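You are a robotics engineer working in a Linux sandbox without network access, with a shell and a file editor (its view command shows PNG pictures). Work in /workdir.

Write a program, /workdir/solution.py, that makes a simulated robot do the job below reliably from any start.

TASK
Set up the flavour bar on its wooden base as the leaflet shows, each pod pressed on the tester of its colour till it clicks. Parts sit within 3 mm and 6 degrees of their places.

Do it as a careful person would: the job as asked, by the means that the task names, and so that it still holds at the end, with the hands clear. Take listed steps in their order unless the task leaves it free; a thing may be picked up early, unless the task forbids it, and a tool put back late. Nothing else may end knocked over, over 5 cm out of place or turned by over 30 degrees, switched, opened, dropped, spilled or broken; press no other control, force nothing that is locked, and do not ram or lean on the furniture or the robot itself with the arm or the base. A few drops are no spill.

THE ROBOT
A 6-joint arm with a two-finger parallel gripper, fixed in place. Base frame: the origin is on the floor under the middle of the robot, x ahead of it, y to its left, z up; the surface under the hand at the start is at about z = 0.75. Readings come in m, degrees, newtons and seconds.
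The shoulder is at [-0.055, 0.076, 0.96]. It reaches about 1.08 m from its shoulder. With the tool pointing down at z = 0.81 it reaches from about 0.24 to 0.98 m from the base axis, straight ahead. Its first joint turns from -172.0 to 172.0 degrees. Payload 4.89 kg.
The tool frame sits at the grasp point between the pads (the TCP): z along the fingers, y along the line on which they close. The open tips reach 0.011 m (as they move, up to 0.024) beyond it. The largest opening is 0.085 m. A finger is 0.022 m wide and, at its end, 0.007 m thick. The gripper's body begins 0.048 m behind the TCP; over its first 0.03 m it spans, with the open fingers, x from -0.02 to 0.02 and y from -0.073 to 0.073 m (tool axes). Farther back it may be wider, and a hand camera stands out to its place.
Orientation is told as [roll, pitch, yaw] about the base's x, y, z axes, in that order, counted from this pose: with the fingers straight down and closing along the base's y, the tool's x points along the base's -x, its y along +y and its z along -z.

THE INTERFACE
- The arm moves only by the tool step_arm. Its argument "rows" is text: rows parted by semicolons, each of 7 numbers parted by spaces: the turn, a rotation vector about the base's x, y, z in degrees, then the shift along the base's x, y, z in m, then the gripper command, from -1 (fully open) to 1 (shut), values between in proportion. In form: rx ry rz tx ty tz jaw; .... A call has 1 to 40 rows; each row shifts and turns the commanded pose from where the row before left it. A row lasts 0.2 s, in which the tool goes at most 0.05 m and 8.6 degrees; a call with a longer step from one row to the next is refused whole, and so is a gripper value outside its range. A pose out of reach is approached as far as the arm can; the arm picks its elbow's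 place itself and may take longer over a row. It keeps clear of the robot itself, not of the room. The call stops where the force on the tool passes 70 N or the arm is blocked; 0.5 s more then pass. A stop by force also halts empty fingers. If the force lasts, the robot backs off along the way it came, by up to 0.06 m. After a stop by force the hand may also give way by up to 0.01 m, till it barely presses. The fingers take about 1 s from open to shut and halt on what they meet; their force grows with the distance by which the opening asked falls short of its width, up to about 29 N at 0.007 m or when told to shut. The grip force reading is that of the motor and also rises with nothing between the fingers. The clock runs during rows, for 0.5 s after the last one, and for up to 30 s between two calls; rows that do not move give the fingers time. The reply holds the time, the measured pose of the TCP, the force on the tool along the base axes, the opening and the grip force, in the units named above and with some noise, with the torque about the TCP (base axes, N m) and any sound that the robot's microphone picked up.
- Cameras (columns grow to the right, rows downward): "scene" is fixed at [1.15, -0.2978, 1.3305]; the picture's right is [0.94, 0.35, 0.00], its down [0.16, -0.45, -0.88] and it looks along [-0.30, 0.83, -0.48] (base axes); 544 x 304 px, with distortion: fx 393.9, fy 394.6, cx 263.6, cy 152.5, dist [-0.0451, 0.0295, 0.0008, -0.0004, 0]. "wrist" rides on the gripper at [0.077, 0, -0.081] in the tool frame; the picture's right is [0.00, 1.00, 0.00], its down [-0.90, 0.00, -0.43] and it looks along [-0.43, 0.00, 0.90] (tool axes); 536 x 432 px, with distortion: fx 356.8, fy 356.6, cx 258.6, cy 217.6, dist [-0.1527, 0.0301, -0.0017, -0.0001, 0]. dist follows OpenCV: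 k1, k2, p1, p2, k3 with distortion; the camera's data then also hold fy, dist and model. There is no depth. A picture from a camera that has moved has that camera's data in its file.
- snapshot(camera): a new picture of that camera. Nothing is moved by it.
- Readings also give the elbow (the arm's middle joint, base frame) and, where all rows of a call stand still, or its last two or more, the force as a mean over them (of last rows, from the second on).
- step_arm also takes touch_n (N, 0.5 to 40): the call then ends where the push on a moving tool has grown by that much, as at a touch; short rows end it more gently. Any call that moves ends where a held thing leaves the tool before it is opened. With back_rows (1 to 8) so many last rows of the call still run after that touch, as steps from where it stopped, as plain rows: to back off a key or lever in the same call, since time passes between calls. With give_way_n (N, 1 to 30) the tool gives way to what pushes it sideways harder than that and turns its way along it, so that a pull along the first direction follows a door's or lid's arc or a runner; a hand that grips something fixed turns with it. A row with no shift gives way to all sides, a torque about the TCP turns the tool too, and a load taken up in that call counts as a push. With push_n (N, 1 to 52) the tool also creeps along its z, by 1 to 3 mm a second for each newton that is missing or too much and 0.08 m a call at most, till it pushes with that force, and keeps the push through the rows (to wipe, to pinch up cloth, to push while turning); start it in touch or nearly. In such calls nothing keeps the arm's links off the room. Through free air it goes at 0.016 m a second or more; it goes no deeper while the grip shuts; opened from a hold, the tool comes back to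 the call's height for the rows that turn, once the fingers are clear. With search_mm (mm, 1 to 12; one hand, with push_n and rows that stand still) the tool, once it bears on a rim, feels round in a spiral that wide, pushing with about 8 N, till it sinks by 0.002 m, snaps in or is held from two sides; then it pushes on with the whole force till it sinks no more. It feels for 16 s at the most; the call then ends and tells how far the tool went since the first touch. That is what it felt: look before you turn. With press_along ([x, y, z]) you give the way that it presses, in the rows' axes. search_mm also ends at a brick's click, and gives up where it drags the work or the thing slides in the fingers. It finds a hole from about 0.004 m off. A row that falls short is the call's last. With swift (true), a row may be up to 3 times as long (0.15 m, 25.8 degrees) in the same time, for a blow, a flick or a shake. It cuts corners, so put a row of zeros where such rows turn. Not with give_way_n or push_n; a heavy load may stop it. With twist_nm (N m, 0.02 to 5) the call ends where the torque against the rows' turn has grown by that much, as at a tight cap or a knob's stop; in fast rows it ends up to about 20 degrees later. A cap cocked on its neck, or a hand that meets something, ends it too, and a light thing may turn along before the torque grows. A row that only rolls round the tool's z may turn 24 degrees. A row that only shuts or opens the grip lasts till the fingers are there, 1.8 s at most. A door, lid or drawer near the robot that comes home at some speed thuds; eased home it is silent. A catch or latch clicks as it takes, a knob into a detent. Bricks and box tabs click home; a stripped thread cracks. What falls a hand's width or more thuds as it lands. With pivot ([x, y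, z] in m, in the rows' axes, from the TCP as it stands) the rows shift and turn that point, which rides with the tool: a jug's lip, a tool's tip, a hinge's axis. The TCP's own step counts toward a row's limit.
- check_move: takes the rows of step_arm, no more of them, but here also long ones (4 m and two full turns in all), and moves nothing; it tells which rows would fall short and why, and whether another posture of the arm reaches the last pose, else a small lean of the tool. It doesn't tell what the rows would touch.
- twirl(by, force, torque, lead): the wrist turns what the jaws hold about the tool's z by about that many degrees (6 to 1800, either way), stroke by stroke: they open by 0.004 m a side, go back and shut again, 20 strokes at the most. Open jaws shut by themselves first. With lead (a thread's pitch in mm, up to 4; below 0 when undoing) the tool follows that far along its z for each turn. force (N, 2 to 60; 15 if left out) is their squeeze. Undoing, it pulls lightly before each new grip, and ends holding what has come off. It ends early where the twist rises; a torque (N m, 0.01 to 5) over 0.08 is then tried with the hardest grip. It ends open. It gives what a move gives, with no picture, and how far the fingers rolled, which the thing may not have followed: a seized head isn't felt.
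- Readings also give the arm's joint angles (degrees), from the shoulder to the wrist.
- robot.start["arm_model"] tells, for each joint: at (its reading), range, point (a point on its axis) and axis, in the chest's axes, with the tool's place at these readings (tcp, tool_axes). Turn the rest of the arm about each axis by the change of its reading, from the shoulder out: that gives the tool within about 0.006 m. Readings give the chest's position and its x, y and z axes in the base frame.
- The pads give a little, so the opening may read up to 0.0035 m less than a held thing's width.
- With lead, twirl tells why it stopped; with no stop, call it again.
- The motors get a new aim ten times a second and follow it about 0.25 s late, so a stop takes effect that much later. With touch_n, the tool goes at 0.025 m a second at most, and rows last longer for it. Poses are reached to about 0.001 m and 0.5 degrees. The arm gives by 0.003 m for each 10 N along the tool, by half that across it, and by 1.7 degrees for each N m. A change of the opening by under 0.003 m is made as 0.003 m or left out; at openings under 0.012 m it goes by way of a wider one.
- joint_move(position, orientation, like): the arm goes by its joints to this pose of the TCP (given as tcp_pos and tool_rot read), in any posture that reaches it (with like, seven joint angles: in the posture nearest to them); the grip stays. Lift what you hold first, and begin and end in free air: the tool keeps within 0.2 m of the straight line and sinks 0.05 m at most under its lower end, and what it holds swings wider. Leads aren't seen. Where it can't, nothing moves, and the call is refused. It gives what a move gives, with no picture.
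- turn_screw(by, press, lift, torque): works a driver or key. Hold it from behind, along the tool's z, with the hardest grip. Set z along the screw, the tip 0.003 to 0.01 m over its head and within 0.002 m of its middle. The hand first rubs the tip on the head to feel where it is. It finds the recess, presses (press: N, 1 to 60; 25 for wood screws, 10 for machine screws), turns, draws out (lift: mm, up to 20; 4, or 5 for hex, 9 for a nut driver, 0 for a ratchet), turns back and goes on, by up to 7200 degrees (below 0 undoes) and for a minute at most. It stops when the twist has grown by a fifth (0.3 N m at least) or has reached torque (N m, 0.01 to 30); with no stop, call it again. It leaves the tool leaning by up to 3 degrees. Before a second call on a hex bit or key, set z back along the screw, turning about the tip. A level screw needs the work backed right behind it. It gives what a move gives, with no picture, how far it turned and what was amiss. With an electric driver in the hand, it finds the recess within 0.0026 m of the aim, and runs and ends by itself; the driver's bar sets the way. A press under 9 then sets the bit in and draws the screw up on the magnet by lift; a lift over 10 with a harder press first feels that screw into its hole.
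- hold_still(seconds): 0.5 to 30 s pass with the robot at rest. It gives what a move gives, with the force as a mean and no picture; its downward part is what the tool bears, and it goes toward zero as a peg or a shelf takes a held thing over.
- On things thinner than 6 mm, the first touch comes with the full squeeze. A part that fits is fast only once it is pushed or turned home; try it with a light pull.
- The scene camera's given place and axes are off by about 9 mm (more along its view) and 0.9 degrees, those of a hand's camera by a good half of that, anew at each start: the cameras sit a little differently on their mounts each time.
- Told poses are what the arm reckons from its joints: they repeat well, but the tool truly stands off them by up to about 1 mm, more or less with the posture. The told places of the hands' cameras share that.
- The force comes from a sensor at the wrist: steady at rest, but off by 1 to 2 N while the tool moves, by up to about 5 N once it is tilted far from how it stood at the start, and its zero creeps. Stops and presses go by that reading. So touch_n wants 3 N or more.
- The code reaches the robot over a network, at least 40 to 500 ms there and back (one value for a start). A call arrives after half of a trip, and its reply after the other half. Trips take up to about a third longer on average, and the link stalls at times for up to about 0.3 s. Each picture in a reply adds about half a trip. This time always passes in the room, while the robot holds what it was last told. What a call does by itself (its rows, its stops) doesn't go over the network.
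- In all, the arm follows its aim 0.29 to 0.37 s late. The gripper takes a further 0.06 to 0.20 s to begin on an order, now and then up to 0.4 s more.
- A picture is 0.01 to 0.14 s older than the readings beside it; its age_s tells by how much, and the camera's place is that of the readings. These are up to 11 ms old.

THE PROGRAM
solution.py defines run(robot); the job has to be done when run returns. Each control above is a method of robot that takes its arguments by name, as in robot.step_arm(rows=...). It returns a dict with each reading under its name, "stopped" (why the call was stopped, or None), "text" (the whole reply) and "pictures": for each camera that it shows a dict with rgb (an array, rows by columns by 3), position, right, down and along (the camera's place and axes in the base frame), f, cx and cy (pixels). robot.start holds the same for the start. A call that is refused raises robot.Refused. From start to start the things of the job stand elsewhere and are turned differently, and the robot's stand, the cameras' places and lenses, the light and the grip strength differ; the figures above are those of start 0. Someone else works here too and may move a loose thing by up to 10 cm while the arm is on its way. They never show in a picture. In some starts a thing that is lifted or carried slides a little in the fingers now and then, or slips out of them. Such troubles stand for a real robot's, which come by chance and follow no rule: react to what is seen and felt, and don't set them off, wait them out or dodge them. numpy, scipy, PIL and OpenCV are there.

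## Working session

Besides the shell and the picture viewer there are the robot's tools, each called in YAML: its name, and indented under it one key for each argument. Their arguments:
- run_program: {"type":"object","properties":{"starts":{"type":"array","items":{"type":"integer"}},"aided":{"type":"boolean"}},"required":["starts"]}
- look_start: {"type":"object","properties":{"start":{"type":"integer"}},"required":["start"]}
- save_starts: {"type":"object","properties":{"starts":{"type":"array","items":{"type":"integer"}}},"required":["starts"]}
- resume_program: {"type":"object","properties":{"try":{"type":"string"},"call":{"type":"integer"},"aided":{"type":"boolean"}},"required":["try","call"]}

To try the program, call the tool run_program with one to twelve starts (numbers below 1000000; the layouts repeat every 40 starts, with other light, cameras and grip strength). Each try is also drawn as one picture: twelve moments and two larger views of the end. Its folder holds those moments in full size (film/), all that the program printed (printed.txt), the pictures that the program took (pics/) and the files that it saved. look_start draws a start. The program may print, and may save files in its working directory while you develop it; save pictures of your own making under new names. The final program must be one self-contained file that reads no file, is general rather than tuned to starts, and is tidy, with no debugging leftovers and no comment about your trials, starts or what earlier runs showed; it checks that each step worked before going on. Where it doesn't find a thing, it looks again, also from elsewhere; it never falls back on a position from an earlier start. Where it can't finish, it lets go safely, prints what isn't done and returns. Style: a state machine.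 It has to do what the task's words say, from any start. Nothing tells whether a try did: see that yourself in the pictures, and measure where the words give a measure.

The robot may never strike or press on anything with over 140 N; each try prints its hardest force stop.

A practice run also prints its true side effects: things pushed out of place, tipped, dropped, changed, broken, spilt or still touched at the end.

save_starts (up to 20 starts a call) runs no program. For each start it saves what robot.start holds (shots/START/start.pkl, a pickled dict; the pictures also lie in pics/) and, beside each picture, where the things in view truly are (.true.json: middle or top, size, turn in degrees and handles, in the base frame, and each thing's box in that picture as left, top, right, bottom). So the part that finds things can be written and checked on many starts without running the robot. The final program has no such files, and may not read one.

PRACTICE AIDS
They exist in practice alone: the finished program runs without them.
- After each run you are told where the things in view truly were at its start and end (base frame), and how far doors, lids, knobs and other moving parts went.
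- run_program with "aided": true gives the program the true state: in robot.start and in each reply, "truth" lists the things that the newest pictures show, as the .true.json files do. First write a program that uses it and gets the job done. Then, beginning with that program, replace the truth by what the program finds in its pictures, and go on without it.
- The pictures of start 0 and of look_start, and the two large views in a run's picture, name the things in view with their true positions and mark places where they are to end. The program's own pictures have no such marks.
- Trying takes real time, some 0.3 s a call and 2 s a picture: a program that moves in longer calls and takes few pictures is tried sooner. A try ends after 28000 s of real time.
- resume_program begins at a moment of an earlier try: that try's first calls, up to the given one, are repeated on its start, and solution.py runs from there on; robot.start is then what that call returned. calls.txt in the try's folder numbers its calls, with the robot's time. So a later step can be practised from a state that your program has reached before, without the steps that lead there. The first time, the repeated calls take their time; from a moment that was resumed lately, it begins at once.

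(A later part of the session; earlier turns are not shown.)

```bash
cd /workdir; cat src/p6_job.py
```

```text
# ------------------------------------------------------------------ the job

ORDER = ("plate", "tester", "pod", "post", "header")
MOST_TRIES = 15
MOST_SECONDS = 3000
SURVEY_BEARINGS = (35, 15, 55, -10, 80, -40)
CALIBRATION_VIEWS = (((-110, -80, -50), (0, 10, -10)), ((-30, 0), (-25, -15)),
                     ((30, 0), (25, 15, 5, -5)), ((110, 80, 50), (-15, 0, 10)))  # yaws, pitches
AROUND = (((0, -25, 25), (10, 0, -10)), ((60, 40, 20), (-10, 0, -20)), ((-60, -40, -20), (-10, 0, -20)))
PROBES = np.array([(0, 0), (1, 0), (-1, 0), (0, 1), (0, -1), (2, 0), (-2, 0),
                   (1, 1), (-1, 1), (1, -1), (-1, -1)]) * (0.0015, 0.0012)
TOUCH = 4.0
SLOW = 0.0015  # the length of a row where a touch has to be gentle
TOUCH_GAP = 0.001  # how far the hand stands back after a touch
STOP = 4.0  # what it costs to put a part down on the way and take it anew


class Job:
    """The state machine. Each state is a method that returns the next state."""

    def __init__(self, robot):
        self.arm, self.scene = Arm(robot), Scene()
        self.planner = Planner(Kinematics(robot.start), self.scene.things)
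        base, parts = self.scene.base, self.scene.parts
        self.places = {}
        for kind in ORDER:
            seats = ([(t, t.sockets[0]) for t in parts if t.kind == "tester"] if kind == "pod"
                     else [(base, s) for s in base.sockets if s.kind == kind])
            self.places.update(zip([p for p in parts if p.kind == kind], seats))
        self.done, self.clicked = set(), set()
        self.tries, self.presses, self.nudges = Counter(), Counter(), Counter()
        self.barred, self.shunned = ({part: [] for part in parts} for _ in range(2))
        self.last_seen, self.felt = {}, {}
        self.part = self.plan = self.goal = self.origin = self.gripped = self.views = self.sights = None
        self.resume = self.survey
        self.misses, self.unladen, self.squared, self.reviewed = 0, 0.0, False, False

    def run(self):
        state = self.survey
        while state is not None:
            try:
                state = state()
            except (Trouble, ValueError, self.arm.robot.Refused) as trouble:
                print(f"{self.part.name if self.part else 'looking round'}: {trouble}")
                state = None if state in (self.retire, self.recover) else self.recover
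        missing = [part.name for part in self.scene.parts if part not in self.done]
        print("Not done: " + ", ".join(missing) if missing else "The flavour bar is set up.")

    # ---- helpers

    @property
    def held(self):
        return self.part if self.part is not None and self.part.holder is self.scene.hand else None

    def at_home(self, part):
        return (part.holder, part.socket) == self.places[part]

    def lose(self, part):
        """Forget a part's pose, and that of what it carries, but not where to look first."""
        for thing in [t for t in self.scene.parts if t.known and t.rides_on(part)][::-1]:
            self.last_seen[thing] = thing.pose[:3, 3]
            self.done.discard(thing)
            thing.put(None)

    def look(self):
        self.scene.hand.put(self.arm.pose)
        return self.arm.snapshot(self.scene.lens)

    def go(self, poses):
        """Go to the first of the poses to which there is a free way."""
        for pose in itertools.islice(poses, 6):
            legs = self.planner.path(self.arm.aim, pose, self.arm.opening, self.held)
            if legs is not None:
                return self.arm.travel(legs)
        raise Trouble("there is no free way")

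    def look_at(self, point, distance, yaws=(0, -25, 25), pitches=(10, 0, -10, -20, -30, -40)):
        wanted = self.planner.views(point, distance, self.arm.opening, self.held, yaws, pitches)
        others = self.planner.views(point, distance, self.arm.opening, self.held, (0, -40, 40), range(10, -60, -10))
        self.go(itertools.chain(itertools.islice(wanted, 3), others))
        return self.look()

    def find_holder(self, holder):
        """Look at the base or a rack, from farther and from the sides if it has been moved."""
        for distance, yaws in ((0.28, (0, -25, 25)), (0.42, (0, -25, 25)), (0.35, (50, 25)), (0.35, (-50, -25))):
            view = self.look_at(holder.pose[:3, 3], distance, yaws)
            if self.scene.track(view, holder):
                return view
        raise Trouble(f"the {holder.name} is not to be seen")

    def find_room(self):
        """A bare spot of the table in front of the base."""
        centre = self.scene.base.pose[:3, 3] * (1, 1, 0)
        centre = centre - 0.24 * unit(centre) + UP * TABLE_Z
        for yaws, pitches in AROUND:
            spot, room = bare_spot(self.look_at(centre, 0.4, yaws, pitches), self.scene.things, centre)
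            if room > min(self.part.size.max() / 2 + 0.03, 0.08):
                return spot
        raise Trouble("there is no room on the table")

    def homes(self, part):
        """The part's place on the bar; turned round, or leaning for the sake of reach, at a cost."""
        holder, socket = self.places[part]
        seat = part.seat(socket)
        goals = []
        for flip in (0, 180):
            cost = 0.0 if not flip or part.kind in ("pod", "post") else 3.0
            goals.append(Goal(holder, socket, seat @ turn("z", flip), socket.depth, cost))
            if part.kind == "header":
                depth = 0.016
                foot = shift(0, 0, depth / 2 - part.size[2] / 2)
                goals += [Goal(holder, socket, seat @ shift(0, 0, socket.depth - depth) @ foot @ turn("x", lean)
                               @ inv(foot) @ turn("z", flip), depth, cost + 2.0) for lean in (-3, 3)]
        return goals

    def rack_stops(self, part):
        """The free sockets of the racks in which a loose part can be stood, to be taken from above."""
        free = self.scene.free_sockets(part.kind, self.scene.racks) if part.socket is None else []
        return [Goal(rack, socket, part.seat(socket) @ turn("z", flip), socket.depth, STOP)
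                for rack, socket in free for flip in (0, 180)]

    def other_stops(self, part, spot):
        """The ways to put a part down so that it can be taken on, mostly on a spot of the table."""
        before, stops, goals = part.pose, [], []

        def on_table(R, cost):
            return Goal(None, None, shift(spot - UP * part.lowest(R)) @ R, 0.0, cost)

        on_edge = abs(before[2, 0]) > 0.7 and not part.thin
        for yaw in heading(spot) + np.arange(0, 360, 45):
            stops.append(on_table(turn("z", yaw) @ turn("x", 90) @ turn("z", 90 * on_edge), STOP))
            if not part.thin:
                stops.append(on_table(turn("z", yaw), 2 * STOP))
        if part.kind == "header":  # on its end in its slot
            for (rack, slot), x, end in itertools.product(
                    self.scene.free_sockets("header", self.scene.racks), (-0.05, 0.05), (-90, 90)):
                local = shift(slot.x + x, slot.y, part.size[0] / 2 - slot.depth) @ turn("y", end)
                stops.append(Goal(rack, None, local, slot.depth, STOP))
        for stop in stops:
            part.pose = stop.pose
            onward = self.planner.plan(part, self.homes(part) + self.rack_stops(part))
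            if onward is not None:
                goals += [stop._replace(local=stop.local @ turn("z", flip), cost=stop.cost + onward.cost) for flip in (0, 180)]
        part.pose = before
        face = before[:3, 1] * np.sign(before[2, 1])  # as a last resort: aslant, to settle by itself
        aslant = turn(unit(np.cross(face, UP + 1e-6)), max(0.0, tilt_of(face) - 40)) @ shift(-before[:3, 3]) @ before
        return goals + [on_table(turn("z", yaw) @ aslant, 8 * STOP) for yaw in range(0, 360, 30)]

    def target(self):
        """The pose at which the held part is to end; the header goes by the posts as they stand."""
        base = self.scene.base
        posts = sorted((t for t in self.scene.riders(base) if t.kind == "post"), key=lambda t: t.socket.x)
        if self.part.kind != "header" or self.goal.holder is not base:
            return self.goal.pose
        left, right = (apply(t.local, UP * t.size[2] / 2) for t in posts)
        mouth = shift(self.goal.socket.x, self.goal.socket.y, self.goal.socket.z)
        return base.pose @ shift((left + right) / 2) @ turn("z", heading(right - left)) @ inv(mouth) @ self.goal.local

    def way_in(self):
        """The tool's pose with the held part at its goal, and the direction from which it comes."""
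        T = self.target()
        return T @ inv(self.part.local), way_up(T)

    def short(self):
        """How far the held part still is from its goal."""
        home, axis = self.way_in()
        return axis @ (self.arm.pose[:3, 3] - home[:3, 3])

    def rest_on_rim(self):
        """The held part has touched the rim of its goal, which tells how far down it hangs in the fingers."""
        self.scene.hand.put(self.arm.pose)
        rim = self.part.lowest(self.target()) + self.goal.depth + TOUCH_GAP
        self.part.pose = shift(UP * (rim - self.part.lowest())) @ self.part.pose

    @property
    def slipped(self):
        return self.arm.opening < 0.4 * self.plan.grasp.width

    @property
    def by_faces(self):
        """Whether the part is a flat one, held by its faces, between which it swings at a light push."""
        return self.plan.grasp.width < 0.005

    def check_grip(self):
        if self.slipped:
            raise Trouble("it has slipped out of the fingers")

    # ---- states: looking round

    def survey(self):
        holders = [self.scene.base] + self.scene.racks
        for bearing in SURVEY_BEARINGS:
            point = apply(turn("z", bearing), (0.8, 0, TABLE_Z))
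            view = self.look_at(point, 0.48 + 0.04 * (self.tries[None] % 3))
            for holder in holders:
                if not holder.known:
                    self.scene.discover(view, holder, point, 0.42)
            if all(holder.known for holder in holders):
                self.resume = self.calibrate
                return self.calibrate
        raise Trouble("the base and the racks were not all found")

    def calibrate(self):
        scene, base = self.scene, self.scene.base
        views, poses = [], []
        for distance, yaws, pitches in [(0.4, (0, -25, 25), (10, 0, -10))] + [(0.24, *v) for v in CALIBRATION_VIEWS]:
            view = self.look_at(base.pose[:3, 3], distance + 0.01 * self.tries[None], yaws, pitches)
            if not scene.refine([view], base, GUESSED) and not scene.discover(view, base, base.pose[:2, 3], 0.13):
                base.put(None)
                self.resume = self.survey
                raise Trouble("the base is not where it was seen")
            views.append(view)
            poses.append(base.pose)
        poses = calibrate(views, poses, base, scene.things)
        if max(apart(T, base.pose)[0] for T in poses) > 0.002:
            scene.lens.mount = np.zeros(6)
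            base.pose = poses[-1]
            raise Trouble("the views of the base do not agree")
        self.resume = self.take_stock
        return self.take_stock

    def take_stock(self):
        for rack in self.scene.racks:
            try:
                self.scene.take_stock(self.find_holder(rack), rack)
            except Trouble:
                rack.put(None)
                self.resume = self.survey
                raise
        self.resume = self.next_part
        return self.next_part

    # ---- states: finding a part

    def next_part(self):
        def ready(part):
            if part.kind == "header":
                return all(p in self.done for p in self.scene.parts if p.kind == "post")
            return part.kind != "pod" or self.places[part][0] in self.done

        left = [p for p in self.scene.parts if p not in self.done and self.tries[p] < MOST_TRIES and ready(p)]
        self.part = min(left, key=lambda p: (ORDER.index(p.kind), self.tries[p] // 3, p.socket is None), default=None)
        if self.arm.reply["clock"] > MOST_SECONDS:
            return self.retire
        if self.part is None:
            return self.review
        return self.locate if self.part.socket else self.inspect if self.part.known else self.search

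    def locate(self):
        """Make sure of a part that should stand in a socket."""
        part = self.part
        view = self.find_holder(part.root)
        for closer in AROUND[1:] + (None,):
            if self.scene.refine_socketed([view], part, self.at_home(part)):
                return self.judge if self.at_home(part) else self.choose_grasp
            if closer:
                view = self.look_at(part.pose[:3, 3], 0.18 + part.size.max(), *closer)
        self.lose(part)
        raise Trouble("it is not in its socket")

    def search(self):
        """Look round from three sides: where the part was last, then round the racks and the base."""
        part, scene = self.part, self.scene
        points = [self.last_seen[part]] if part in self.last_seen else []
        points += [holder.pose[:3, 3] for holder in scene.racks + [scene.base]]
        wider = 0.04 * (self.tries[part] % 3)
        for point in points:
            point = np.r_[point[:2], TABLE_Z + 0.4 * part.size[2]]
            views = [self.look_at(point, 0.31 + wider + 0.4 * part.size.max(), *side) for side in AROUND]
            for holder in scene.racks + [scene.base]:
                for view in [v for v in views if v.within(v.project(holder.pose[:3, 3]), 120)][:1]:
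                    scene.track(view, holder)
            for other in scene.parts:
                if not other.known and other.kind == part.kind:
                    scene.seek(views, other, self.shunned[other])
            if part.known:
                return self.inspect if part.socket is None else self.locate
        self.shunned[part].clear()
        self.tries[part] += 2
        raise Trouble("it is not to be seen")

    def inspect(self):
        """Measure a loose part from near by; the last look is at the side that bears its marks."""
        part, scene, before = self.part, self.scene, self.part.pose
        centre, distance = before[:3, 3], 0.14 + part.size.max()
        swing = 15 * (self.tries[part] % 3 == 2)
        views = self.sights = [self.look_at(centre, distance, (25 - swing, 0), (20 - swing, 10, 0, -10)),
                               self.look_at(centre, distance, (-50 - swing, -25), (-10, -20))]
        result = scene.measure(views, part)[0]
        if result.score < 0.8 or part.kind in MARKS:
            face = part.pose[:3, MARKS.get(part.kind, (1,))[0]]
            yaw = (heading(face) - heading(centre) + 90) % 180 - 90 if abs(face[2]) < 0.7 else 70
            views.append(self.look_at(centre, distance, (yaw, 0.7 * yaw, 0.4 * yaw), (-20, -30, -10)))
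            result = scene.measure(views, part)[0]
        if result.score < 0.75 and scene.seek(views, part, self.shunned[part]):
            if part.socket is not None:
                return self.locate
< truncated lines 298-358 >
...ne.refine_socketed(views, part)
        else:
            seen = scene.still_there(views[0], part, self.sights)
        if not seen and part.socket is None:
            self.barred[part].append(plan.grasp)
            self.lose(part)
        if not seen or not np.less(apart(before, part.pose), (0.004, 6)).all():
            raise Trouble("it is no longer where it was")
        return self.grasp

    def grasp(self):
        part, grasp, arm = self.part, self.plan.grasp, self.arm
        tool = leaning(part, grasp.lean) @ grasp.local
        out = way_out(tool)
        arm.glide(shift(out * (out @ (arm.aim[:3, 3] - tool[:3, 3]) - STAND_OFF / 2)) @ tool)
        flat = lies_flat(part)  # then the fingertips have to be right down on what it lies on
        touched = arm.feel(shift(-0.008 * flat * UP) @ tool, TOUCH + 1)
        if touched and out @ (arm.pose[:3, 3] - tool[:3, 3]) > 0.0035:
            self.barred[part].append(grasp)
            raise Trouble("the fingers met something")
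        if touched and flat:
            arm.follow([shift(-0.0012 * UP) @ arm.aim])
        self.unladen = arm.reply["contact_force"][2]
        arm.set_opening(0.0)
        if flat:
            arm.aim = arm.pose
        if not max(0.0015, grasp.width - 0.0036) < arm.opening < grasp.width + 0.002:
            self.barred[part].append(grasp)
            if part.socket is None and self.slipped:
                self.shunned[part].append(part.pose)
                self.lose(part)
            arm.set_opening(self.plan.opening)
            raise Trouble("the fingers did not close on it")
        self.misses = self.presses[part] = 0
        self.felt.pop(part, None)
        self.shunned[part].clear()
        self.gripped = twist(untwist(inv(arm.aim) @ tool) * (1, 0, 1, 0, 1, 0)) @ inv(grasp.local)
        self.origin = Goal(part.holder, part.socket, part.local, part.socket.depth if part.socket else 0.0, 20.0)
        return self.lift

    def lift(self):
        """Lift the part; out of a socket first only a little, as it may bind there and take its holder along."""
        part, arm, grasp = self.part, self.arm, self.plan.grasp
        if part.socket is not None and tilt_of(part.local[:3, 2]) > 2.5:
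            righted = upright(part, grasp.lean) @ inv(self.gripped)
            if self.planner.kin.spare([righted]) > 0.001:
                arm.glide(righted, 0.004)
        start = arm.aim
        axis = way_up(start @ self.gripped)
        if part.socket is not None:
            arm.glide(shift(axis * 0.007) @ start, 0.004)
            if arm.reply["contact_force"][2] < self.unladen - 2.8:
                arm.glide(start, 0.003)
                arm.set_opening(self.plan.opening)
                self.barred[part].append(grasp)
                raise Trouble("it binds in its socket")
        self.scene.hand.put(arm.aim)
        self.scene.lifted = -arm.aim[2, :3]
        part.put(self.gripped, self.scene.hand)
        arm.glide(shift(axis * (self.origin.depth + HOVER + 0.004)) @ start, 0.006)
        return self.carry

    # ---- states: setting a part

    def carry(self):
        part, planner = self.part, self.planner
        self.check_grip()
        goals = [self.origin]
        if self.misses < 3:
            goals = [self.plan.goal] + self.homes(part) + goals
        grasp = self.plan.grasp._replace(local=inv(part.local))
        obstacles = planner.obstacles([part])
        self.goal = next((g for g in goals if planner.handling(
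            part, g.pose, grasp, self.plan.opening, g.depth, obstacles)[0] > -0.001), self.origin)
        self.views, self.squared = [], False
        if self.goal.holder is not None:
            home, axis = self.way_in()
            inward = -unit(np.r_[home[:2, 3], 0])
            lookouts = [shift(axis * (self.goal.depth + HOVER + rise) + inward * back) @ home
                        for rise, back in ((0.07, 0), (0.07, 0.03), (0.04, 0.02), (0.05, 0.06), (0.02, 0.03), (0, 0))]
            lookouts = [T for T in lookouts if planner.kin.spare([T]) > 0.001]
            self.go(sorted(lookouts, key=lambda T: planner.gap(
                [T], self.arm.opening, obstacles, part.solids(part.local)) < 0.01))
            self.check_grip()
            self.views = [self.look()]
            root = self.goal.holder.root
            before = root.pose
            if not self.scene.refine_held(self.views[0], part, self.misses > 0):
                return self.set_down
            if not self.scene.confirm(self.views[0], root):
                self.find_holder(root)
            if apart(before, root.pose)[0] > 0.01:
                raise Trouble(f"the {root.name} has been moved")
        return self.aim

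    def aim(self):
        part, goal, scene = self.part, self.goal, self.scene
        for _ in range(4):
            home, axis = self.way_in()
            hover = shift(axis * (goal.depth + HOVER)) @ home
            higher = shift(axis * 0.016) @ hover  # the last bit is felt, as the part may hang lower than it looks
            if self.short() > goal.depth + HOVER + 0.016 and self.planner.kin.spare([higher]) > 0.001:
                self.go([higher, hover])
                if self.arm.feel(hover, TOUCH):
                    self.check_grip()
                    self.rest_on_rim()
                    self.arm.glide(shift(axis * HOVER) @ self.arm.aim)
            else:
                self.go([hover])
            self.check_grip()
            view = self.look()
            if not self.squared and not scene.refine_held(view, part, self.misses > 0):
                return self.set_down
            if goal.holder is not None:
                if not scene.confirm(view, goal.holder.root) and self.misses == 0:
                    raise Trouble(f"the {goal.holder.root.name} is no longer where it was")
                for support in scene.riders(goal.holder.root):
                    if support is goal.holder or (support.kind, part.kind) == ("post", "header"):
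                        scene.refine_socketed(self.views + [view], support)
            if np.less(apart(home, self.way_in()[0]), (0.002, 1.5)).all():
                break
        if not goal.depth:
            return self.lay
        in_doubt = self.misses or self.origin.socket is None or np.greater(apart(part.local, self.gripped), (0.0025, 2.5)).any()
        return self.square_up if in_doubt and self.by_faces and not self.squared else self.insert

    def square_up(self):
        """A flat part may have slid and swung: press its lower edge on a level top, and feel how low it hangs."""
        part, arm, scene = self.part, self.arm, self.scene
        self.squared = True
        stands = [shift(UP * self.goal.depth) @ self.target() @ shift(0, side, 0) for side in (0.005, -0.005)]
        if part.kind == "header" and self.goal.holder is scene.base:
            stands = [rack.pose @ shift(0, -0.02, part.size[2] / 2) @ turn("z", flip)
                      for rack in scene.racks for flip in (0, 180)]
        grasp, obstacles = self.plan.grasp._replace(local=inv(self.gripped)), self.planner.obstacles([part])
        stands = [T for T in stands if self.planner.handling(part, T, grasp, grasp.width, 0.02, obstacles)[0] > 0]
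        if not stands:
            return self.insert
        stand = min(stands, key=lambda T: stride(to_coords(arm.aim), to_coords(T @ grasp.local)))
        tool = stand @ grasp.local
        self.go(shift(UP * rise) @ tool for rise in (0.06, 0.045, 0.034))
        arm.feel(shift(-0.01 * UP) @ tool, TOUCH)
        arm.push([arm.aim] * 5, 20.0, -UP)
        arm.glide(shift(UP * (arm.pose[2, 3] - tool[2, 3] + 0.014)) @ tool)
        touched = arm.feel(shift(-0.015 * UP) @ tool, TOUCH, SLOW)
        self.check_grip()
        if not touched:
            raise Trouble("its lower edge was not felt")
        scene.hand.put(arm.aim)
        part.pose = shift(UP * TOUCH_GAP) @ stand
        arm.glide(shift(UP * HOVER) @ arm.aim)
        scene.refine([self.look()], part, SQUARED, least=SURE)
        return self.aim

    def lay(self):
        self.arm.feel(shift(-0.008 * UP) @ self.way_in()[0], TOUCH)
        self.check_grip()
        return self.release

    def insert(self):
        """Feel the part into its socket; where it meets the rim, try a little to each side."""
        arm, depth = self.arm, self.goal.depth
        home, axis = self.way_in()
        across = unit(home[:3, 1] - axis * (axis @ home[:3, 1]))
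        beyond = 0.0 if self.goal.socket and depth < self.goal.socket.depth else 0.006
        rim, clear = depth, depth + HOVER - 0.003
        arm.heard = ""
        for a, b in PROBES:
            aside = a * np.cross(across, axis) + b * across
            arm.glide(shift(aside + axis * clear) @ home)
            end = shift(aside - axis * beyond) @ home
            touched = arm.feel(end, TOUCH, SLOW if self.squared else 2 * SLOW)
            self.check_grip()
            if self.short() < rim - (0.006 if self.by_faces else min(0.0035, 0.4 * depth)):
                break
            rim, clear = max(depth, self.short() - TOUCH_GAP), self.short() + 0.005
            arm.glide(shift(axis * 0.005) @ arm.aim)
            if self.by_faces and not self.squared:
                return self.square_up
        else:
            raise Trouble("it does not go in")
        for force in (8.0, 14.0):
            if touched and self.short() > rim - depth + 0.003:
                touched = arm.feel(end, force)
        amiss = self.by_faces and beyond and not touched  # it has swung aside instead of reaching the bottom
        if self.short() > 0.005:
            self.scene.refine_held(self.look(), self.part, True)
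            astray = np.linalg.norm(np.cross(axis, (arm.pose @ self.part.local @ inv(self.target()))[:3, :3] @ axis))
            amiss = self.short() > max(0.005, depth - 0.007) or astray > 0.06
        if amiss:
            arm.glide(shift(axis * (depth + HOVER - self.short())) @ arm.aim, 0.006)
            raise Trouble("it sticks on the way in")
        return self.release

    def release(self):
        part, goal, arm = self.part, self.goal, self.arm
        pose = arm.aim @ part.local
        arm.set_opening(self.plan.opening)
        self.reviewed = False
        self.last_seen[part] = pose[:3, 3]
        part.put(*((goal.local, goal.holder, goal.socket) if goal.socket else (pose,)))
        if "snap" in arm.heard and self.at_home(part):
            self.clicked.add(part)
        away = self.planner.stand_off(part, pose, arm.aim, self.plan.opening)
        arm.glide(shift(way_out(arm.aim) * away) @ arm.aim, 0.008)
        if not self.at_home(part):
            self.tries[part] += 1
            self.barred[part].clear()
            return self.next_part
        return self.check

    def check(self):
        views = [self.look()]
        self.scene.confirm(views[0], self.scene.base)
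        return self.judge if self.scene.refine_socketed(views, self.part, released=True) else self.locate

    def judge(self):
        part = self.part
        proud = self.felt.get(part, part.local[2, 3] - part.seat(part.socket)[2, 3])
        silent = part.kind == "pod" and part not in self.clicked
        if (silent or proud > 0.002) and self.presses[part] < 2:
            return self.press
        if proud > 0.003:
            self.tries[part] += 1
            return self.choose_grasp if self.tries[part] < MOST_TRIES else self.next_part
        self.done.add(part)
        return self.next_part

    def press(self):
        """Push the part home with the shut fingertips, a pod till it clicks, and feel how high it stands."""
        part, arm = self.part, self.arm
        self.presses[part] += 1
        axis = part.holder.pose[:3, 2]
        top = apply(part.pose, UP * part.size[2] / 2)
        proud = part.local[2, 3] - part.seat(part.socket)[2, 3]
        tool = self.planner.pushing(part, top, axis, -0.004 * axis)
        if tool is None:
            raise Trouble("its top can't be reached")
        arm.set_opening(0.0)
        self.go([shift(axis * STAND_OFF) @ tool])
        arm.heard = ""
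        end = shift(-(0.008 + max(proud, 0)) * axis) @ tool
        if not arm.feel(end, TOUCH):
            raise Trouble("the fingertips missed it")
        for force in (15.0, 28.0, 40.0, 52.0) if part.kind == "pod" else (8.0 * self.presses[part],):
            arm.push([arm.aim] * 8, force, -axis)
            if "snap" in arm.heard:
                self.clicked.add(part)
                break
        arm.glide(shift(axis * (0.008 + 0.0006 * force)) @ arm.aim)
        arm.feel(end, TOUCH)
        self.felt[part] = proud + axis @ (arm.pose[:3, 3] - tool[:3, 3]) - TOUCH_GAP
        arm.glide(shift(axis * STAND_OFF) @ tool)
        return self.check

    # ---- states: trouble and the end

    def recover(self):
        """Back away, with the part if it is still in the fingers, and take up the job again."""
        part, arm = self.part, self.arm
        self.tries[part] += 1
        self.misses += 1
        self.scene.hand.put(arm.pose)
        out = UP if self.held else way_out(arm.aim)
        for rise in (0.05, 0.03, 0.015):
            if self.planner.kin.spare([shift(out * rise) @ arm.aim]) > 0:
                arm.follow(line(arm.aim, shift(out * rise) @ arm.aim)[1:])
                break
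        if self.held and self.slipped:
            self.lose(part)
            return self.search
        if self.held:
            return self.carry if self.misses < 6 else self.set_down
        if part is None and self.tries[None] >= MOST_TRIES:
            return self.retire
        return self.resume

    def set_down(self):
        """Lower the part over bare table, or where it is if that fails, till it touches, and let go."""
        part, arm = self.part, self.arm
        if self.misses < 8:
            spot = self.find_room()
            self.go(shift(spot + UP * rise - T[:3, 3]) @ T for rise in (0.2, 0.26)
                    for T in (arm.aim, turn("z", heading(spot)) @ DOWN_TOOL))
        self.scene.hand.put(arm.pose)
        arm.feel(shift(UP * (TABLE_Z - part.lowest() - 0.01)) @ arm.aim, TOUCH)
        self.lose(part)
        arm.set_opening(self.plan.opening)
        raise Trouble("it was set down")

    def review(self):
        """Look over the whole bar once more, and go back to what is not seen in its place."""
        scene = self.scene
        if self.reviewed:
            return self.retire
        self.reviewed = True
        self.find_holder(scene.base)
        centre = scene.base.pose[:3, 3] + UP * 0.06
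        views = [self.look_at(centre, 0.3, yaws, (-20, -10, -30)) for yaws in ((45, 25), (-45, -25))]
        self.done = {part for part in self.done
                     if any(scene.refine_socketed([view], part, released=True) for view in views)}
        return self.next_part

    def retire(self):
        if self.scene.base.known:
            self.look_at(self.scene.base.pose[:3, 3], 0.4)


def run(robot):
    Job(robot).run()
```

```bash
cd /workdir; sed -n 292,362p src/p6_job.py; cat src/p5_arm.py
```

```text
            yaw = (heading(face) - heading(centre) + 90) % 180 - 90 if abs(face[2]) < 0.7 else 70
            views.append(self.look_at(centre, distance, (yaw, 0.7 * yaw, 0.4 * yaw), (-20, -30, -10)))
            result = scene.measure(views, part)[0]
        if result.score < 0.75 and scene.seek(views, part, self.shunned[part]):
            if part.socket is not None:
                return self.locate
            result = scene.measure(views, part)[0]
        if not part.known or result.score < SURE + 0.08 * (part.kind == "post"):
            self.shunned[part].append(before)
            self.last_seen.setdefault(part, centre)
            part.put(None)
            raise Trouble("it is not where it was seen")
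        return self.choose_grasp

    # ---- states: taking a part

    def choose_grasp(self):
        part = self.part
        self.plan = self.planner.plan(part, self.homes(part) + self.rack_stops(part), self.barred[part])
        if self.plan is None and part.socket is not None:
            self.barred[part].clear()
            raise Trouble("there is no way to take it")
        return self.choose_stop if self.plan is None else self.approach

    def choose_stop(self):
        """A loose part can't be stood up as it lies: plan to lay it better first."""
        part = self.part
        self.plan = self.planner.plan(part, self.other_stops(part, self.find_room()), self.barred[part])
        return self.nudge if self.plan is None else self.approach

    def nudge(self):
        """Shift a loose part out from its neighbours with the fingertips, in another way each time."""
        part, arm, count = self.part, self.arm, self.nudges[self.part]
        self.barred[part].clear()
        kinds = self.planner.nudges(part)
        if not kinds:
            self.shunned[part].append(part.pose)
            self.lose(part)
            raise Trouble("there is no room to take it")
        ways = kinds[count // 2 % len(kinds)]
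        tool, travel, pressing = ways[2 * count % len(ways) if count > 2 else 0]
        self.nudges[part] += 1
        above = shift(UP * self.planner.stand_off(part, part.pose, tool, 0.0)) @ tool
        arm.set_opening(0.0)
        self.go([above])
        if not self.scene.still_there(self.look(), part, self.sights):
            raise Trouble("it is no longer where it was")
        arm.feel(shift(UP * -0.006 * pressing) @ tool, TOUCH)
        if pressing:
            arm.push([arm.aim] * 4 + line(arm.aim, shift(travel) @ arm.aim, 0.003), 5.0, -UP)
        else:
            arm.feel(shift(travel) @ arm.aim, TOUCH + 1)
            arm.glide(shift(-0.004 * unit(travel)) @ arm.aim)
        arm.glide(shift(UP * (above[2, 3] - arm.aim[2, 3])) @ arm.aim)
        self.tries[part] += 1
        self.lose(part)
        return self.next_part

    def approach(self):
        part, plan, scene = self.part, self.plan, self.scene
        before = part.pose
        tool = leaning(part, plan.grasp.lean) @ plan.grasp.local
        self.arm.set_opening(plan.opening)
        self.go([shift(way_out(tool) * self.planner.stand_off(part, before, tool, plan.opening)) @ tool])
        views = [self.look()]
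        if part.socket is not None:
            seen = scene.confirm(views[0], part.root) and scene.refine_socketed(views, part)
        else:
            seen = scene.still_there(views[0], part, self.sights)
        if not seen and part.socket is None:
            self.barred[part].append(plan.grasp)
# ------------------------------------------------------------------ moving


class Trouble(Exception):
    """A step did not go as planned."""


class Arm:
    """Sends rows to the robot and keeps count of the pose that it has been told."""

    def __init__(self, robot):
        self.robot, self.reply = robot, robot.start
        self.aim, self.jaw = self.pose, 1 - 2 * self.opening / MAX_OPENING
        self.heard = ""

    @property
    def pose(self):
        T = shift(np.array(self.reply["tcp_pos"], float))
        T[:3, :3] = Rotation.from_euler("xyz", self.reply["tool_rot"], degrees=True).as_matrix()
        return T @ DOWN_TOOL

    @property
    def opening(self):
        return max(0.0, self.reply["gripper_width"])

    def follow(self, poses, **options):
        """Go through the poses, one a row. True if the call ran to its end."""
        for first in range(0, len(poses), 40):
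            rows = []
            for T in poses[first:first + 40]:
                rows.append(np.r_[untwist(T @ inv(self.aim))[3:], T[:3, 3] - self.aim[:3, 3], np.clip(self.jaw, -1, 1)])
                self.aim = rigid(T)
            text = ";".join(" ".join(f"{v:.6f}" for v in row) for row in rows)
            self.reply = self.robot.step_arm(rows=text, **options)
            self.heard += " " + str(self.reply.get("heard", ""))
            if self.reply["stopped"] or any(key.startswith("out of reach") for key in self.reply):
                self.aim = self.pose
                return False
        return True

    def settle(self):
        """In free air the arm stands where it was told: correct the count by the reading."""
        error = untwist(inv(self.aim) @ self.pose)
        lost = np.linalg.norm(error[:3]) > 0.002 or np.linalg.norm(error[3:]) > 1
        self.aim = self.aim @ twist(error * (1.0 if lost else 0.3))

    def travel(self, legs):
        poses = [T for leg in legs for T in leg[1:] + leg[-1:]]
        if not self.follow(poses):
            raise Trouble(self.reply["stopped"] or "a pose was out of reach")
        if np.linalg.norm(self.reply["contact_force"]) > 10:
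            raise Trouble("the hand has met something on its way")
        self.settle()

    def glide(self, goal, step=0.012):
        self.travel([line(self.aim, goal, step)])

    def feel(self, goal, force, step=0.003):
        """Go straight on until the goal or a touch. True at a touch."""
        start = self.aim
        if self.follow(line(start, goal, step)[1:], touch_n=force):
            return False
        way = unit(goal[:3, 3] - start[:3, 3])
        if self.reply["stopped"] and "as much as was asked" in self.reply["stopped"]:
            self.aim = shift(way * (way @ (self.pose[:3, 3] - start[:3, 3]))) @ start
        return True

    def push(self, poses, force, direction):
        """Go through the poses while pressing along a direction."""
        self.follow(poses, push_n=force, press_along=[float(v) for v in direction])
        self.aim = self.pose

    def set_opening(self, opening):
        self.jaw = 1 - 2 * opening / MAX_OPENING
        self.follow([self.aim])

    def snapshot(self, lens):
        picture = self.robot.snapshot(camera="wrist")["pictures"]["wrist"]
        return View(picture, lens, self.pose, self.opening)
```

```bash
cd /workdir; cat src/p4_scene.py; cat src/p1_model.py
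```

```text
# ------------------------------------------------------------------ knowing where things are

SEEN = 0.45  # the share of a thing's edges that has to agree with the picture
SURE = 0.6  # the same, for a part to count as set
CLEAR = 0.7  # the same, for there to be no need to look any further
REACH = 1.06

# How far a pose may be off, along and about its three axes.
GUESSED = (0.007, 0.007, 0.004, 1.0, 1.0, 2.5)
TRACKED = (0.002, 0.002, 0.001, 0.2, 0.2, 1.0)
SOCKETED = (0.0007, 0.0005, 0.0005, 1.0, 1.0, 1.0)
RELEASED = (0.001, 0.001, 0.004, 1.5, 1.5, 1.5)
LEANING = (0.001, 0.001, 0.0007, 4.0, 4.0, 1.5)
LYING = (0.002, 0.002, 0.0015, 3.0, 3.0, 4.0)
RESTING = (0.004, 0.004, 0.0012, 1.2, 1.2, 6.0)
PROPPED = (0.006, 0.006, 0.006, 5.0, 5.0, 2.0)
STILL = (0.001, 0.001, 0.0007, 1.0, 1.0, 2.0)
GRIPPED = (0.0008, 0.0006, 0.0004, 0.3, 0.5, 0.3)
SLID = (0.0008, 0.0006, 0.002, 0.3, 3.0, 0.3)
SQUARED = (0.0015, 0.0006, 0.0006, 0.3, 0.5, 0.3)
SLIPPING = (0.008, 0.0006, 0.008, 0.3, 14.0, 0.3)


class Scene:
    """The things of the job, and what the pictures tell about their poses."""

    def __init__(self):
        self.lens = Lens()
        self.lifted = UP  # the way down, in the tool's axes, as the held part was lifted
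        self.hand, self.base = Thing("hand"), Thing("base")
        self.racks = [Thing("tester rack"), Thing("plate rack")]
        self.parts = [Thing(kind, flavour) for kind in ("plate", "tester", "pod") for flavour in FLAVOURS]
        self.parts += [Thing("post"), Thing("post"), Thing("header")]
        self.things = [self.hand, self.base] + self.racks + self.parts
        for rack in self.racks:
            for socket in rack.sockets:
                if socket.kind != "pod":
                    stand_in = Thing(socket.kind)
                    stand_in.put(stand_in.seat(socket), rack, socket)
                    self.things.append(stand_in)

    def riders(self, holder):
        return [t for t in self.things if t.holder is holder]

    def refine(self, views, thing, spread, frame=None, least=SEEN):
        """Fit a thing's pose anew. False, with nothing changed, if the pictures don't show it there."""
        result = fit(views, thing, self.things, spread, frame)
        if result.score >= least:
            thing.pose = result.pose
        return result.score >= least

    def discover(self, view, holder, centre, radius):
        """Look for the base or a rack, in any place and turn, round a point."""
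        before, options = holder.local, []
        holder.put(self.rest(holder))
        for likeliness, T in candidates(view, holder, self.things, holder.pose, centre, radius):
            holder.put(T)
            result = fit([view], holder, self.things, GUESSED)
            holder.put(result.pose)
            shown = colour_match(view, holder, self.things)
            if result.score >= SEEN and result.count >= 25:
                options.append((result.score + shown + 0.5 * likeliness, shown, result.pose))
        _, shown, best = max(options, key=lambda option: option[0], default=(0.0, 0.0, None))
        holder.put(best if shown > 0.3 else before)
        return shown > 0.3

    def free_sockets(self, kind, holders):
        return [(holder, socket) for holder in holders if holder.known for socket in holder.sockets
                if socket.kind == kind and socket not in [t.socket for t in self.riders(holder)]]

    def seek(self, views, part, shunned=()):
        """Look for a part in the free sockets of its kind and anywhere else, but not at the shunned poses."""
        options, guesses = [], [(0.5, part.pose)] if part.known else []
        part.put(None)
        holders = [t for t in self.things if t.known and t.root is not self.hand]
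        for holder, socket in self.free_sockets(part.kind, holders):
            part.put(part.seat(socket), holder, socket)
            if max(colour_match(view, part, self.things) for view in views) > 0.35:
                result = self.fit_socketed(views, part, RELEASED)
                part.pose = result.pose
                if result.score >= SURE:
                    options.append((self.evidence(views, part, result) + 0.8 * result.score, part.local, holder, socket))
        part.put(None)
        for merit, T in guesses + sightings(views, part, self.things):
            if merit > 0.42 and np.hypot(*T[:2, 3]) < REACH and not any(apart(T, S)[0] < 0.006 for S in shunned):
                part.put(T)
                result, evidence = self.measure(views, part, thorough=False)
                if result.score >= SEEN and evidence > 0.6:
                    options.append((evidence + merit, part.pose, None, None))
        part.put(*max(options, key=lambda option: option[0], default=(0.0, None))[1:])
        return part.known

    def evidence(self, views, part, result):
        """How much speaks for a fitted part: its edges, its colours and its marks, and that there is room for it."""
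        marks = sum(right_way_up(view, part, self.things) for view in views)
        colours = np.mean([0.5 * colour_match(view, part, self.things) - (part.flavour is not None) * spill(view, part)
                           for view in views])
        others = stack([s for t in self.things if t.known and not t.rides_on(part) for s in t.solids()])
        overlap = -min(part.lowest() - TABLE_Z, box_gaps(*stack(part.solids()), *others).min()) * (part.socket is None)
        return result.score + colours + np.clip(marks, -0.2, 0.2) - 0.3 * ramp(overlap, 0.002, 0.008)

    def rest(self, holder):
        """The pose of the base or a rack on the mat, unturned at the origin."""
        return shift(0, 0, TABLE_Z + MAT + holder.boxes[0].size[2])

    def confirm(self, view, holder, least=SEEN):
        """Fit the base or a rack anew where it was. The racks stand level on the mat."""
        if holder in self.racks:
            T = holder.pose
            holder.pose = shift(*T[:2, 3], 0) @ turn("z", heading(T[:, 0])) @ self.rest(holder)
        return self.refine([view], holder, TRACKED, least=least)

    def track(self, view, holder):
        """Find the base or a rack again, where it was or near there; one socket off, it would still fit fairly."""
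        if self.confirm(view, holder, CLEAR):
            return True
        before = holder.pose
        if self.discover(view, holder, before[:2, 3], 0.13) and np.less(apart(before, holder.pose), (0.003, 1.5)).all():
            holder.pose = before
        return self.confirm(view, holder)

    def take_stock(self, view, rack):
        """Tell by colour which part stands in which of the rack's sockets."""
        stand_ins = [t for t in self.riders(rack) if t not in self.parts]
        matches = []
        for socket in rack.sockets:
            others = [t for t in self.things if t.socket is not socket]
            for k, part in enumerate(self.parts):
                if part.kind == socket.kind and not part.known:
                    probe = Thing(part.kind, part.flavour)
                    probe.put(probe.seat(socket), rack, socket)
                    matches.append((colour_match(view, probe, others + [probe]), k, socket))
        for stand_in in stand_ins:
            self.things.remove(stand_in)
        for match, k, socket in sorted(matches, reverse=True):
            part = self.parts[k]
            if match > 0.25 and not part.known and socket not in [t.socket for t in self.riders(rack)]:
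                part.put(part.seat(socket), rack, socket)

    def fit_socketed(self, views, part, spread):
        """Fit a part in its socket: upright if it can be, else leaning as far as the play allows."""
        before = part.local
        part.local = part.seat(part.socket) @ turn("z", 180 * (before[0, 0] < 0))
        foot = part.pose @ shift(0, 0, 0.006 - part.size[2] / 2)
        upright = fit(views, part, self.things, spread, foot)
        if upright.score >= CLEAR:
            return upright
        options = [fit(views, part, self.things, LEANING, foot)]
        if tilt_of(before[:3, 2]) > 2:
            seat, part.local = part.local, before
            options.append(fit(views, part, self.things, SOCKETED, foot))
            part.local = seat
        leaning = max(options, key=lambda result: result.score)
        return leaning if leaning.score > max(SURE, upright.score + 0.15) else upright

    def refine_socketed(self, views, part, released=False):
        """Fit a part that stands in a socket, where it may stand proud if just released."""
        result = self.fit_socketed(views, part, RELEASED if released else SOCKETED)
        if result.score >= (SURE if released else SEEN):
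            part.pose = result.pose
        return result.score >= (SURE if released else SEEN)

    def guesses(self, part, T):
        """A pose of a loose part, and those near it in which it lies propped or flat, with spread and likeliness."""
        def level(normal, axis):
            normal = normal * np.sign(normal[2])
            upright = unit(UP - axis * axis[2])
            angle = np.degrees(np.arctan2(np.linalg.norm(np.cross(normal, upright)), normal @ upright))
            return turn(unit(np.cross(normal, upright)), angle) @ shift(-T[:3, 3]) @ T

        found, floor = [(T, LYING, 0.0)], TABLE_Z + MAT / 2
        for holder in [self.base] + self.racks:
            if holder.known and np.less(abs(apply(inv(holder.pose), T[:3, 3])), holder.size / 2 + UP).all():
                floor = holder.pose[2, 3]
        for k in np.nonzero(abs(T[2, :3]) > 0.5)[0]:
            R = level(T[:3, k], 0 * UP)
            if abs(floor - part.lowest(R) - T[2, 3]) < 0.015:
                found.append((shift(*T[:2, 3], floor - part.lowest(R)) @ R, RESTING, 0.1))
            if k != 2 and part.kind in ("tester", "post"):
                found.append((shift(T[:3, 3]) @ level(T[:3, k], T[:3, 2]), PROPPED, 0.06))
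        return found

    def best_fit(self, views, part, changes):
        """Fit a loose part from each of some changes of its pose. The best fit and its merit."""
        middle, results = shift(part.boxes[0].centre), []
        for T in [part.pose @ middle @ change @ inv(middle) for change in changes]:
            for part.pose, spread, likeliness in self.guesses(part, T):
                result = fit(views, part, self.things, spread, None if spread is PROPPED else shift(part.pose[:3, 3]))
                part.pose = result.pose
                likeliness += 0.05 * result.pose[2, 2] * (part.kind != "pod")
                results.append((result, self.evidence(views, part, result) + likeliness))
        result, merit = max(results, key=lambda r: r[1])
        part.pose = result.pose
        return result, merit

    def measure(self, views, part, thorough=True):
        """Fit a loose part, and tell apart its like sides and its two ends."""
        quarter = {"plate": "y", "pod": "x", "post": "z"}.get(part.kind)
        alike = [turn(quarter or "z", side) @ turn("y", end) for side in (0, 90)[:1 + bool(quarter)] for end in (0, 180)]
        turns = [turn("z", a) for a in (0, -20, 20, -45, 45)] + [turn(k, a) for k in "xy" for a in (-12, 12)]
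        slides = [shift(np.eye(3)[part.size.argmax()] * s * part.size.max()) for s in (-0.08, 0.08)]
        best = self.best_fit(views, part, alike)
        for _ in range(3 * thorough):
            self.best_fit(views, part, turns + slides)
            last, best = best, max(best, self.best_fit(views, part, alike), key=lambda r: r[1])
            part.pose = best[0].pose
            if best[1] < last[1] + 0.02:
                break
        return best

    def still_there(self, view, part, earlier):
        """Whether a new picture shows a loose part where the earlier ones did; its pose is fitted to them all."""
        frame = shift(part.pose[:3, 3])
        result = fit([view], part, self.things, STILL, frame)
        return (result.score >= SEEN - 0.08 or result.count < 12) and self.refine(earlier + [view], part, STILL, frame)

    def refine_held(self, view, part, suspect=False):
        """Fit the part in the fingers, where it may have slid down and swung. False if there is no telling."""
        def judged(spread, frame, doubt):
            result = fit([view], part, self.things, spread, frame)
            doubt = max(doubt, 0.25 * (apart(before, result.pose)[1] > 10))
            return result.score - doubt - 0.3 * part.thin * end_doubt(view, part, result.pose), result

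        before = part.pose
        options = [judged(GRIPPED, view.tool, 0.0)]
        ways = [np.degrees(np.arctan2(down[0], down[2])) for down in (self.lifted, -view.tool[2])]
        slides = (0.002,) if part.kind == "header" else (0.002, 0.008, 0.014, 0.02)  # the header slides along the view
        for way, slide in itertools.product(ways[:1 + (np.ptp(ways) > 10)], slides):
            frame = view.tool @ PADS @ turn("y", way)
            part.pose = shift(frame[:3, 2] * slide) @ before
            options.append(judged(SLID, frame, (0.04 if suspect else 0.1) + 3 * slide))
        part.pose = before
        options.append(judged(SLIPPING, view.tool, 0.35 if part.thin else 0.2))
        best = max(options, key=lambda option: option[0])[1]
        if best.score >= SEEN:
            part.pose = best.pose
        return best.score >= 0.27 or options[0][1].count < 12


"""Set up the flavour bar: plates, testers, pods, posts and header, in the leaflet's order.

The hand camera is first calibrated on the holes of the wooden base. Every thing is then
kept as a few boxes whose pose is fitted to the pictures; grasps and paths are planned
against these boxes. A state machine (Job) takes each part from look to check.
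Lengths are in metres and angles in degrees; a pose is a 4 x 4 matrix.
"""
import itertools
from collections import Counter, namedtuple

import cv2
import numpy as np
from scipy.optimize import least_squares
from scipy.spatial.transform import Rotation

# ------------------------------------------------------------------ poses

UP = np.array([0.0, 0.0, 1.0])
DOWN_TOOL = np.diag([-1.0, 1.0, -1.0, 1.0])


def shift(x, y=None, z=None):
    T = np.eye(4)
    T[:3, 3] = x if y is None else (x, y, z)
    return T


def twist(v):
    """The pose made of a shift v[:3] and a rotation vector v[3:]."""
    T = shift(v[:3])
    T[:3, :3] = cv2.Rodrigues(np.radians(np.asarray(v[3:], float)))[0]
    return T


def untwist(T):
    return np.r_[T[:3, 3], Rotation.from_matrix(T[:3, :3]).as_rotvec(degrees=True)]


def turn(axis, angle):
    axis = np.eye(3)["xyz".index(axis)] if isinstance(axis, str) else np.asarray(axis)
    return twist(np.r_[0, 0, 0, axis * angle])


def inv(T):
    U = np.eye(4)
    U[:3, :3] = T[:3, :3].T
    U[:3, 3] = -U[:3, :3] @ T[:3, 3]
    return U


def rigid(T):
    """The pose without the rounding errors that pile up in its axes."""
    U = T.copy()
    u, _, vt = np.linalg.svd(T[:3, :3])
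    U[:3, :3] = u @ vt
    return U


def apply(T, points):
    return np.asarray(points) @ T[:3, :3].T + T[:3, 3]


def unit(v):
    return v / np.maximum(np.linalg.norm(v, axis=-1, keepdims=True), 1e-12)


def apart(A, B):
    """The distance and the angle between two poses."""
    v = untwist(inv(A) @ B)
    return np.linalg.norm(v[:3]), np.linalg.norm(v[3:])


def heading(direction):
    return np.degrees(np.arctan2(direction[1], direction[0]))


def tilt_of(direction):
    """The angle between a direction and straight up."""
    return np.degrees(np.arccos(np.clip(direction[2], -1, 1)))


# ------------------------------------------------------------------ the kit

TABLE_Z = 0.75
MAT = 0.003
HOLDERS = ("base", "tester rack", "plate rack")
FLAVOURS = ("tobacco", "menthol", "vanilla", "cherry")  # the leaflet's order, from the left

Box = namedtuple("Box", "centre size look radius")
Socket = namedtuple("Socket", "kind x y z depth mouth")  # z is the height of its mouth


def box(centre, size, look, radius=0.0):
    return Box(np.array(centre) / 1000, np.array(size) / 1000, look, radius / 1000)


def sockets(kind, xs, y, depth, mouth, z=0):
    return [Socket(kind, x / 1000, y / 1000, z / 1000, depth / 1000, (mouth[0] / 1000, mouth[1] / 1000))
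            for x in xs]


# The kit's sizes, in millimetres.
BASE_ROW, RACK_ROW = (-78, -26, 26, 78), (-69, -23, 23, 69)
SHAPES = {
    "base": [box((0, 0, -12), (230, 110, 24), "wood")],
    "tester rack": [box((0, -1.9, -9), (189.5, 129.6, 18), "grey")],
    "plate rack": [box((0, 4.5, -9), (189.6, 152, 18), "grey")],
    "plate": [box((0, 0, 0), (39.8, 3.7, 44), "flavour", 0.3)],
    "tester": [box((0, 0, 0), (23.8, 12.9, 78), "flavour", 2.8)],
    "pod": [box((0, 0, -1.75), (23.8, 12.8, 16.5), "flavour", 1.6),
            box((0, 0, 12), (19.8, 8.9, 11), "black", 2.8),
            box((0, 0, -13.5), (18, 7.6, 8), "black", 0.3)],
    "post": [box((0, 0, 0), (17.9, 14, 155), "metal", 0.5)],
    "header": [box((0, 0, 0), (170, 3.8, 60), "white", 0.3)],
}
SOCKETS = {
    "base": sockets("plate", BASE_ROW, -40, 12, (41.2, 5))
    + sockets("tester", BASE_ROW, -2, 17, (25.2, 14.2))
    + sockets("post", (-88, 88), 38.2, 19, (19.2, 15.2))
    + sockets("header", (0,), 38.2, 40, (171, 5), z=136),
    "tester rack": sockets("tester", RACK_ROW, 30, 14, (25.8, 14.8))
    + sockets("pod", RACK_ROW, -37, 8, (19.6, 9.6)),
    "plate rack": sockets("plate", RACK_ROW, -51.5, 13, (41.7, 5.2))
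    + sockets("post", (-45, 45), -0.3, 14, (19.9, 15.9))
    + sockets("header", (0,), 58.7, 13, (171.7, 5.2)),
    "tester": sockets("pod", (0,), 0, 8, (19, 9.3), z=39),
}


class Thing:
    """A part or a holder. Its pose is kept relative to what carries it."""

    def __init__(self, kind, flavour=None):
        self.kind, self.flavour = kind, flavour
        self.name = f"{flavour} {kind}" if flavour else kind
        self.boxes = [b._replace(look=flavour or b.look) if b.look == "flavour" else b
                      for b in SHAPES.get(kind, [])]
        self.sockets = SOCKETS.get(kind, [])
        self.size = 2 * np.max([abs(b.centre) + b.size / 2 for b in self.boxes] + [np.zeros(3)], 0)
        self.thin = 0 < self.size[1] < 0.005
        self.holder = self.socket = self.local = None

    @property
    def known(self):
        return self.local is not None and (self.holder is None or self.holder.known)

    @property
    def pose(self):
        return self.local if self.holder is None else self.holder.pose @ self.local

    @pose.setter
    def pose(self, T):
        self.local = rigid(T if self.holder is None else inv(self.holder.pose) @ T)

    def put(self, local, holder=None, socket=None):
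        self.local, self.holder, self.socket = None if local is None else rigid(local), holder, socket

    def seat(self, socket):
        """The pose, in the holder's frame, of this part when it is home in a socket."""
        return shift(socket.x, socket.y, socket.z - socket.depth + self.size[2] / 2)

    @property
    def root(self):
        return self if self.holder is None else self.holder.root

    def rides_on(self, other):
        return self is other or (self.holder is not None and self.holder.rides_on(other))

    def solids(self, T=None):
        T = self.pose if T is None else T
        return [(T @ shift(b.centre), b.size / 2) for b in self.boxes]

    def lowest(self, T=None):
        """The height of its lowest corner."""
        return min(P[2, 3] - abs(P[2, :3]) @ half for P, half in self.solids(T))


# ------------------------------------------------------------------ the robot's body

MAX_OPENING = 0.085
PADS = shift(0, 0, 0.016)  # the point round which a held part swings
CAMERA_AT = np.array([0.077, 0.0, -0.081])
CAMERA_ALONG = unit(np.array([-0.43, 0.0, 0.903]))


def tip_reach(opening):
    """How far the fingertips stand beyond the TCP; they swing forward as they shut."""
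    return np.sqrt(0.05715 ** 2 - (opening / 2 - 0.0055) ** 2) - 0.0325


def hand_solids(opening):
    """The hand as boxes in the tool frame: eight for the fingers, then the body."""
    w, e = opening / 2, tip_reach(opening)
    spans = []
    for x, y0, y1, z0, z1 in ((0.011, w, w + 0.008, e - 0.016, e),
                              (0.011, w, w + 0.013, e - 0.038, e - 0.016),
                              (0.0195, w, w + 0.028, e - 0.05, e - 0.038),
                              (0.0195, min(w, 0.012), w + 0.035, e - 0.066, e - 0.05)):
        spans += [(-x, x, y0, y1, z0, z1), (-x, x, -y1, -y0, z0, z1)]
    half_span = 0.062 + 0.012 * opening / MAX_OPENING
    spans += [(-0.02, 0.02, -half_span, half_span, -0.095, -0.042),
              (-0.039, 0.039, -0.039, 0.039, -0.15, -0.062),
              (0.03, 0.108, -0.028, 0.028, -0.125, -0.06)]
    spans = np.array(spans).reshape(-1, 3, 2)
    return [(shift(s.mean(1)), (s[:, 1] - s[:, 0]) / 2) for s in spans]


def stack(solids):
    if not solids:
        return np.zeros((0, 4, 4)), np.zeros((0, 3))
    return np.array([s[0] for s in solids]), np.array([s[1] for s in solids])


def box_gaps(A, a_half, B, b_half, far=0.04):
    """For each box of one set, the least gap to any box of another (by separating axes)."""
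    least = np.full(len(A), far)
    extent_a = np.einsum("nij,nj->ni", abs(A[:, :3, :3]), a_half)
    extent_b = np.einsum("nij,nj->ni", abs(B[:, :3, :3]), b_half)
    rough = abs(A[:, None, :3, 3] - B[None, :, :3, 3]) - extent_a[:, None] - extent_b[None]
    i, j = np.nonzero(rough.max(-1) < far)
    Ra, Rb = A[i, :3, :3].transpose(0, 2, 1), B[j, :3, :3].transpose(0, 2, 1)
    crossed = np.cross(Ra[:, :, None], Rb[:, None]).reshape(-1, 9, 3)
    axes = unit(np.concatenate([Ra, Rb, crossed], 1))
    gaps = (abs(axes @ (A[i, :3, 3] - B[j, :3, 3])[..., None])
            - abs(axes @ A[i, :3, :3]) @ a_half[i][..., None]
            - abs(axes @ B[j, :3, :3]) @ b_half[j][..., None])
    np.minimum.at(least, i, gaps[..., 0].max(1))
    return least


class Kinematics:
    """The arm's posture for tool poses, from the link lengths in the robot's own model."""

    def __init__(self, start):
        model, chest = start["arm_model"], np.array(start["chest position"])
        points, axes = np.array(model["point"]) + chest, np.array(model["axis"])
        tcp = np.array(model["tcp"]) + chest

        def across(v, axis):
            return np.linalg.norm(np.cross(v, axis))

        self.shoulder = points[0]
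        self.upper = across(points[3] - points[1], axes[1])
        self.fore = across(points[4] - points[3], axes[1])
        self.tool = abs((tcp - points[5]) @ axes[6])
        wrist = tcp - self.tool * axes[6]
        self.side = (wrist - self.shoulder) @ axes[1]
        self.link = across(wrist - points[4], axes[1])
        self.roll_limit = model["range"][6][1] - 4

    def posture(self, tools):
        """For each pose: the reach to spare, the last joint's angle and points along the arm."""
        z = tools[:, :3, 2]
        wrist = tools[:, :3, 3] - self.tool * z
        w = wrist - self.shoulder
        radius = np.maximum(np.hypot(w[:, 0], w[:, 1]), self.side + 1e-3)
        q = np.arctan2(w[:, 1], w[:, 0]) - np.arcsin(self.side / radius)
        left = np.stack([-np.sin(q), np.cos(q), 0 * q], -1)
        across = np.cross(z, left)
        link = unit(across)
        knuckle = wrist - self.link * link
        forearm_end = knuckle - self.side * left
        span = forearm_end - self.shoulder
        d = np.linalg.norm(span, axis=1)
        sideways = (z * left).sum(1)  # the wrist folds onto itself one way, and loses a freedom the other
        spare = np.min([self.upper + self.fore - d, d - 0.25, 0.2 * (0.83 + sideways), 0.2 * (0.96 - sideways)], 0)
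        x = -tools[:, :3, 0]
        roll = np.degrees(np.arctan2(-(np.cross(x, link) * z).sum(1), (x * link).sum(1)))
        along = (d ** 2 + self.upper ** 2 - self.fore ** 2) / (2 * d)
        rise = np.sqrt(np.maximum(self.upper ** 2 - along ** 2, 0))
        elbow = self.shoulder + unit(span) * along[:, None] + np.cross(unit(span), left) * rise[:, None]
        chain = [wrist + 0.08 * z, wrist + 0.04 * z, wrist, knuckle + 0.05 * link, knuckle,
                 knuckle - 0.045 * link, knuckle - 0.07 * left, forearm_end, forearm_end - 0.03 * left]
        chain += [forearm_end + (elbow - forearm_end) * k for k in np.arange(0.15, 1, 0.14)]
        radii = np.array([0.045] * 2 + [0.055] * 7 + [0.045] * 7)
        return spare, roll, np.stack(chain, 1), radii

    def spare(self, tools):
        """The least reach to spare along a run of poses; below zero it can't be followed."""
        spare, roll, _, _ = self.posture(np.asarray(tools))
        if abs(roll).max() > self.roll_limit or abs(np.diff(roll)).max(initial=0) > 90:
            return -1.0
        return spare.min()
```

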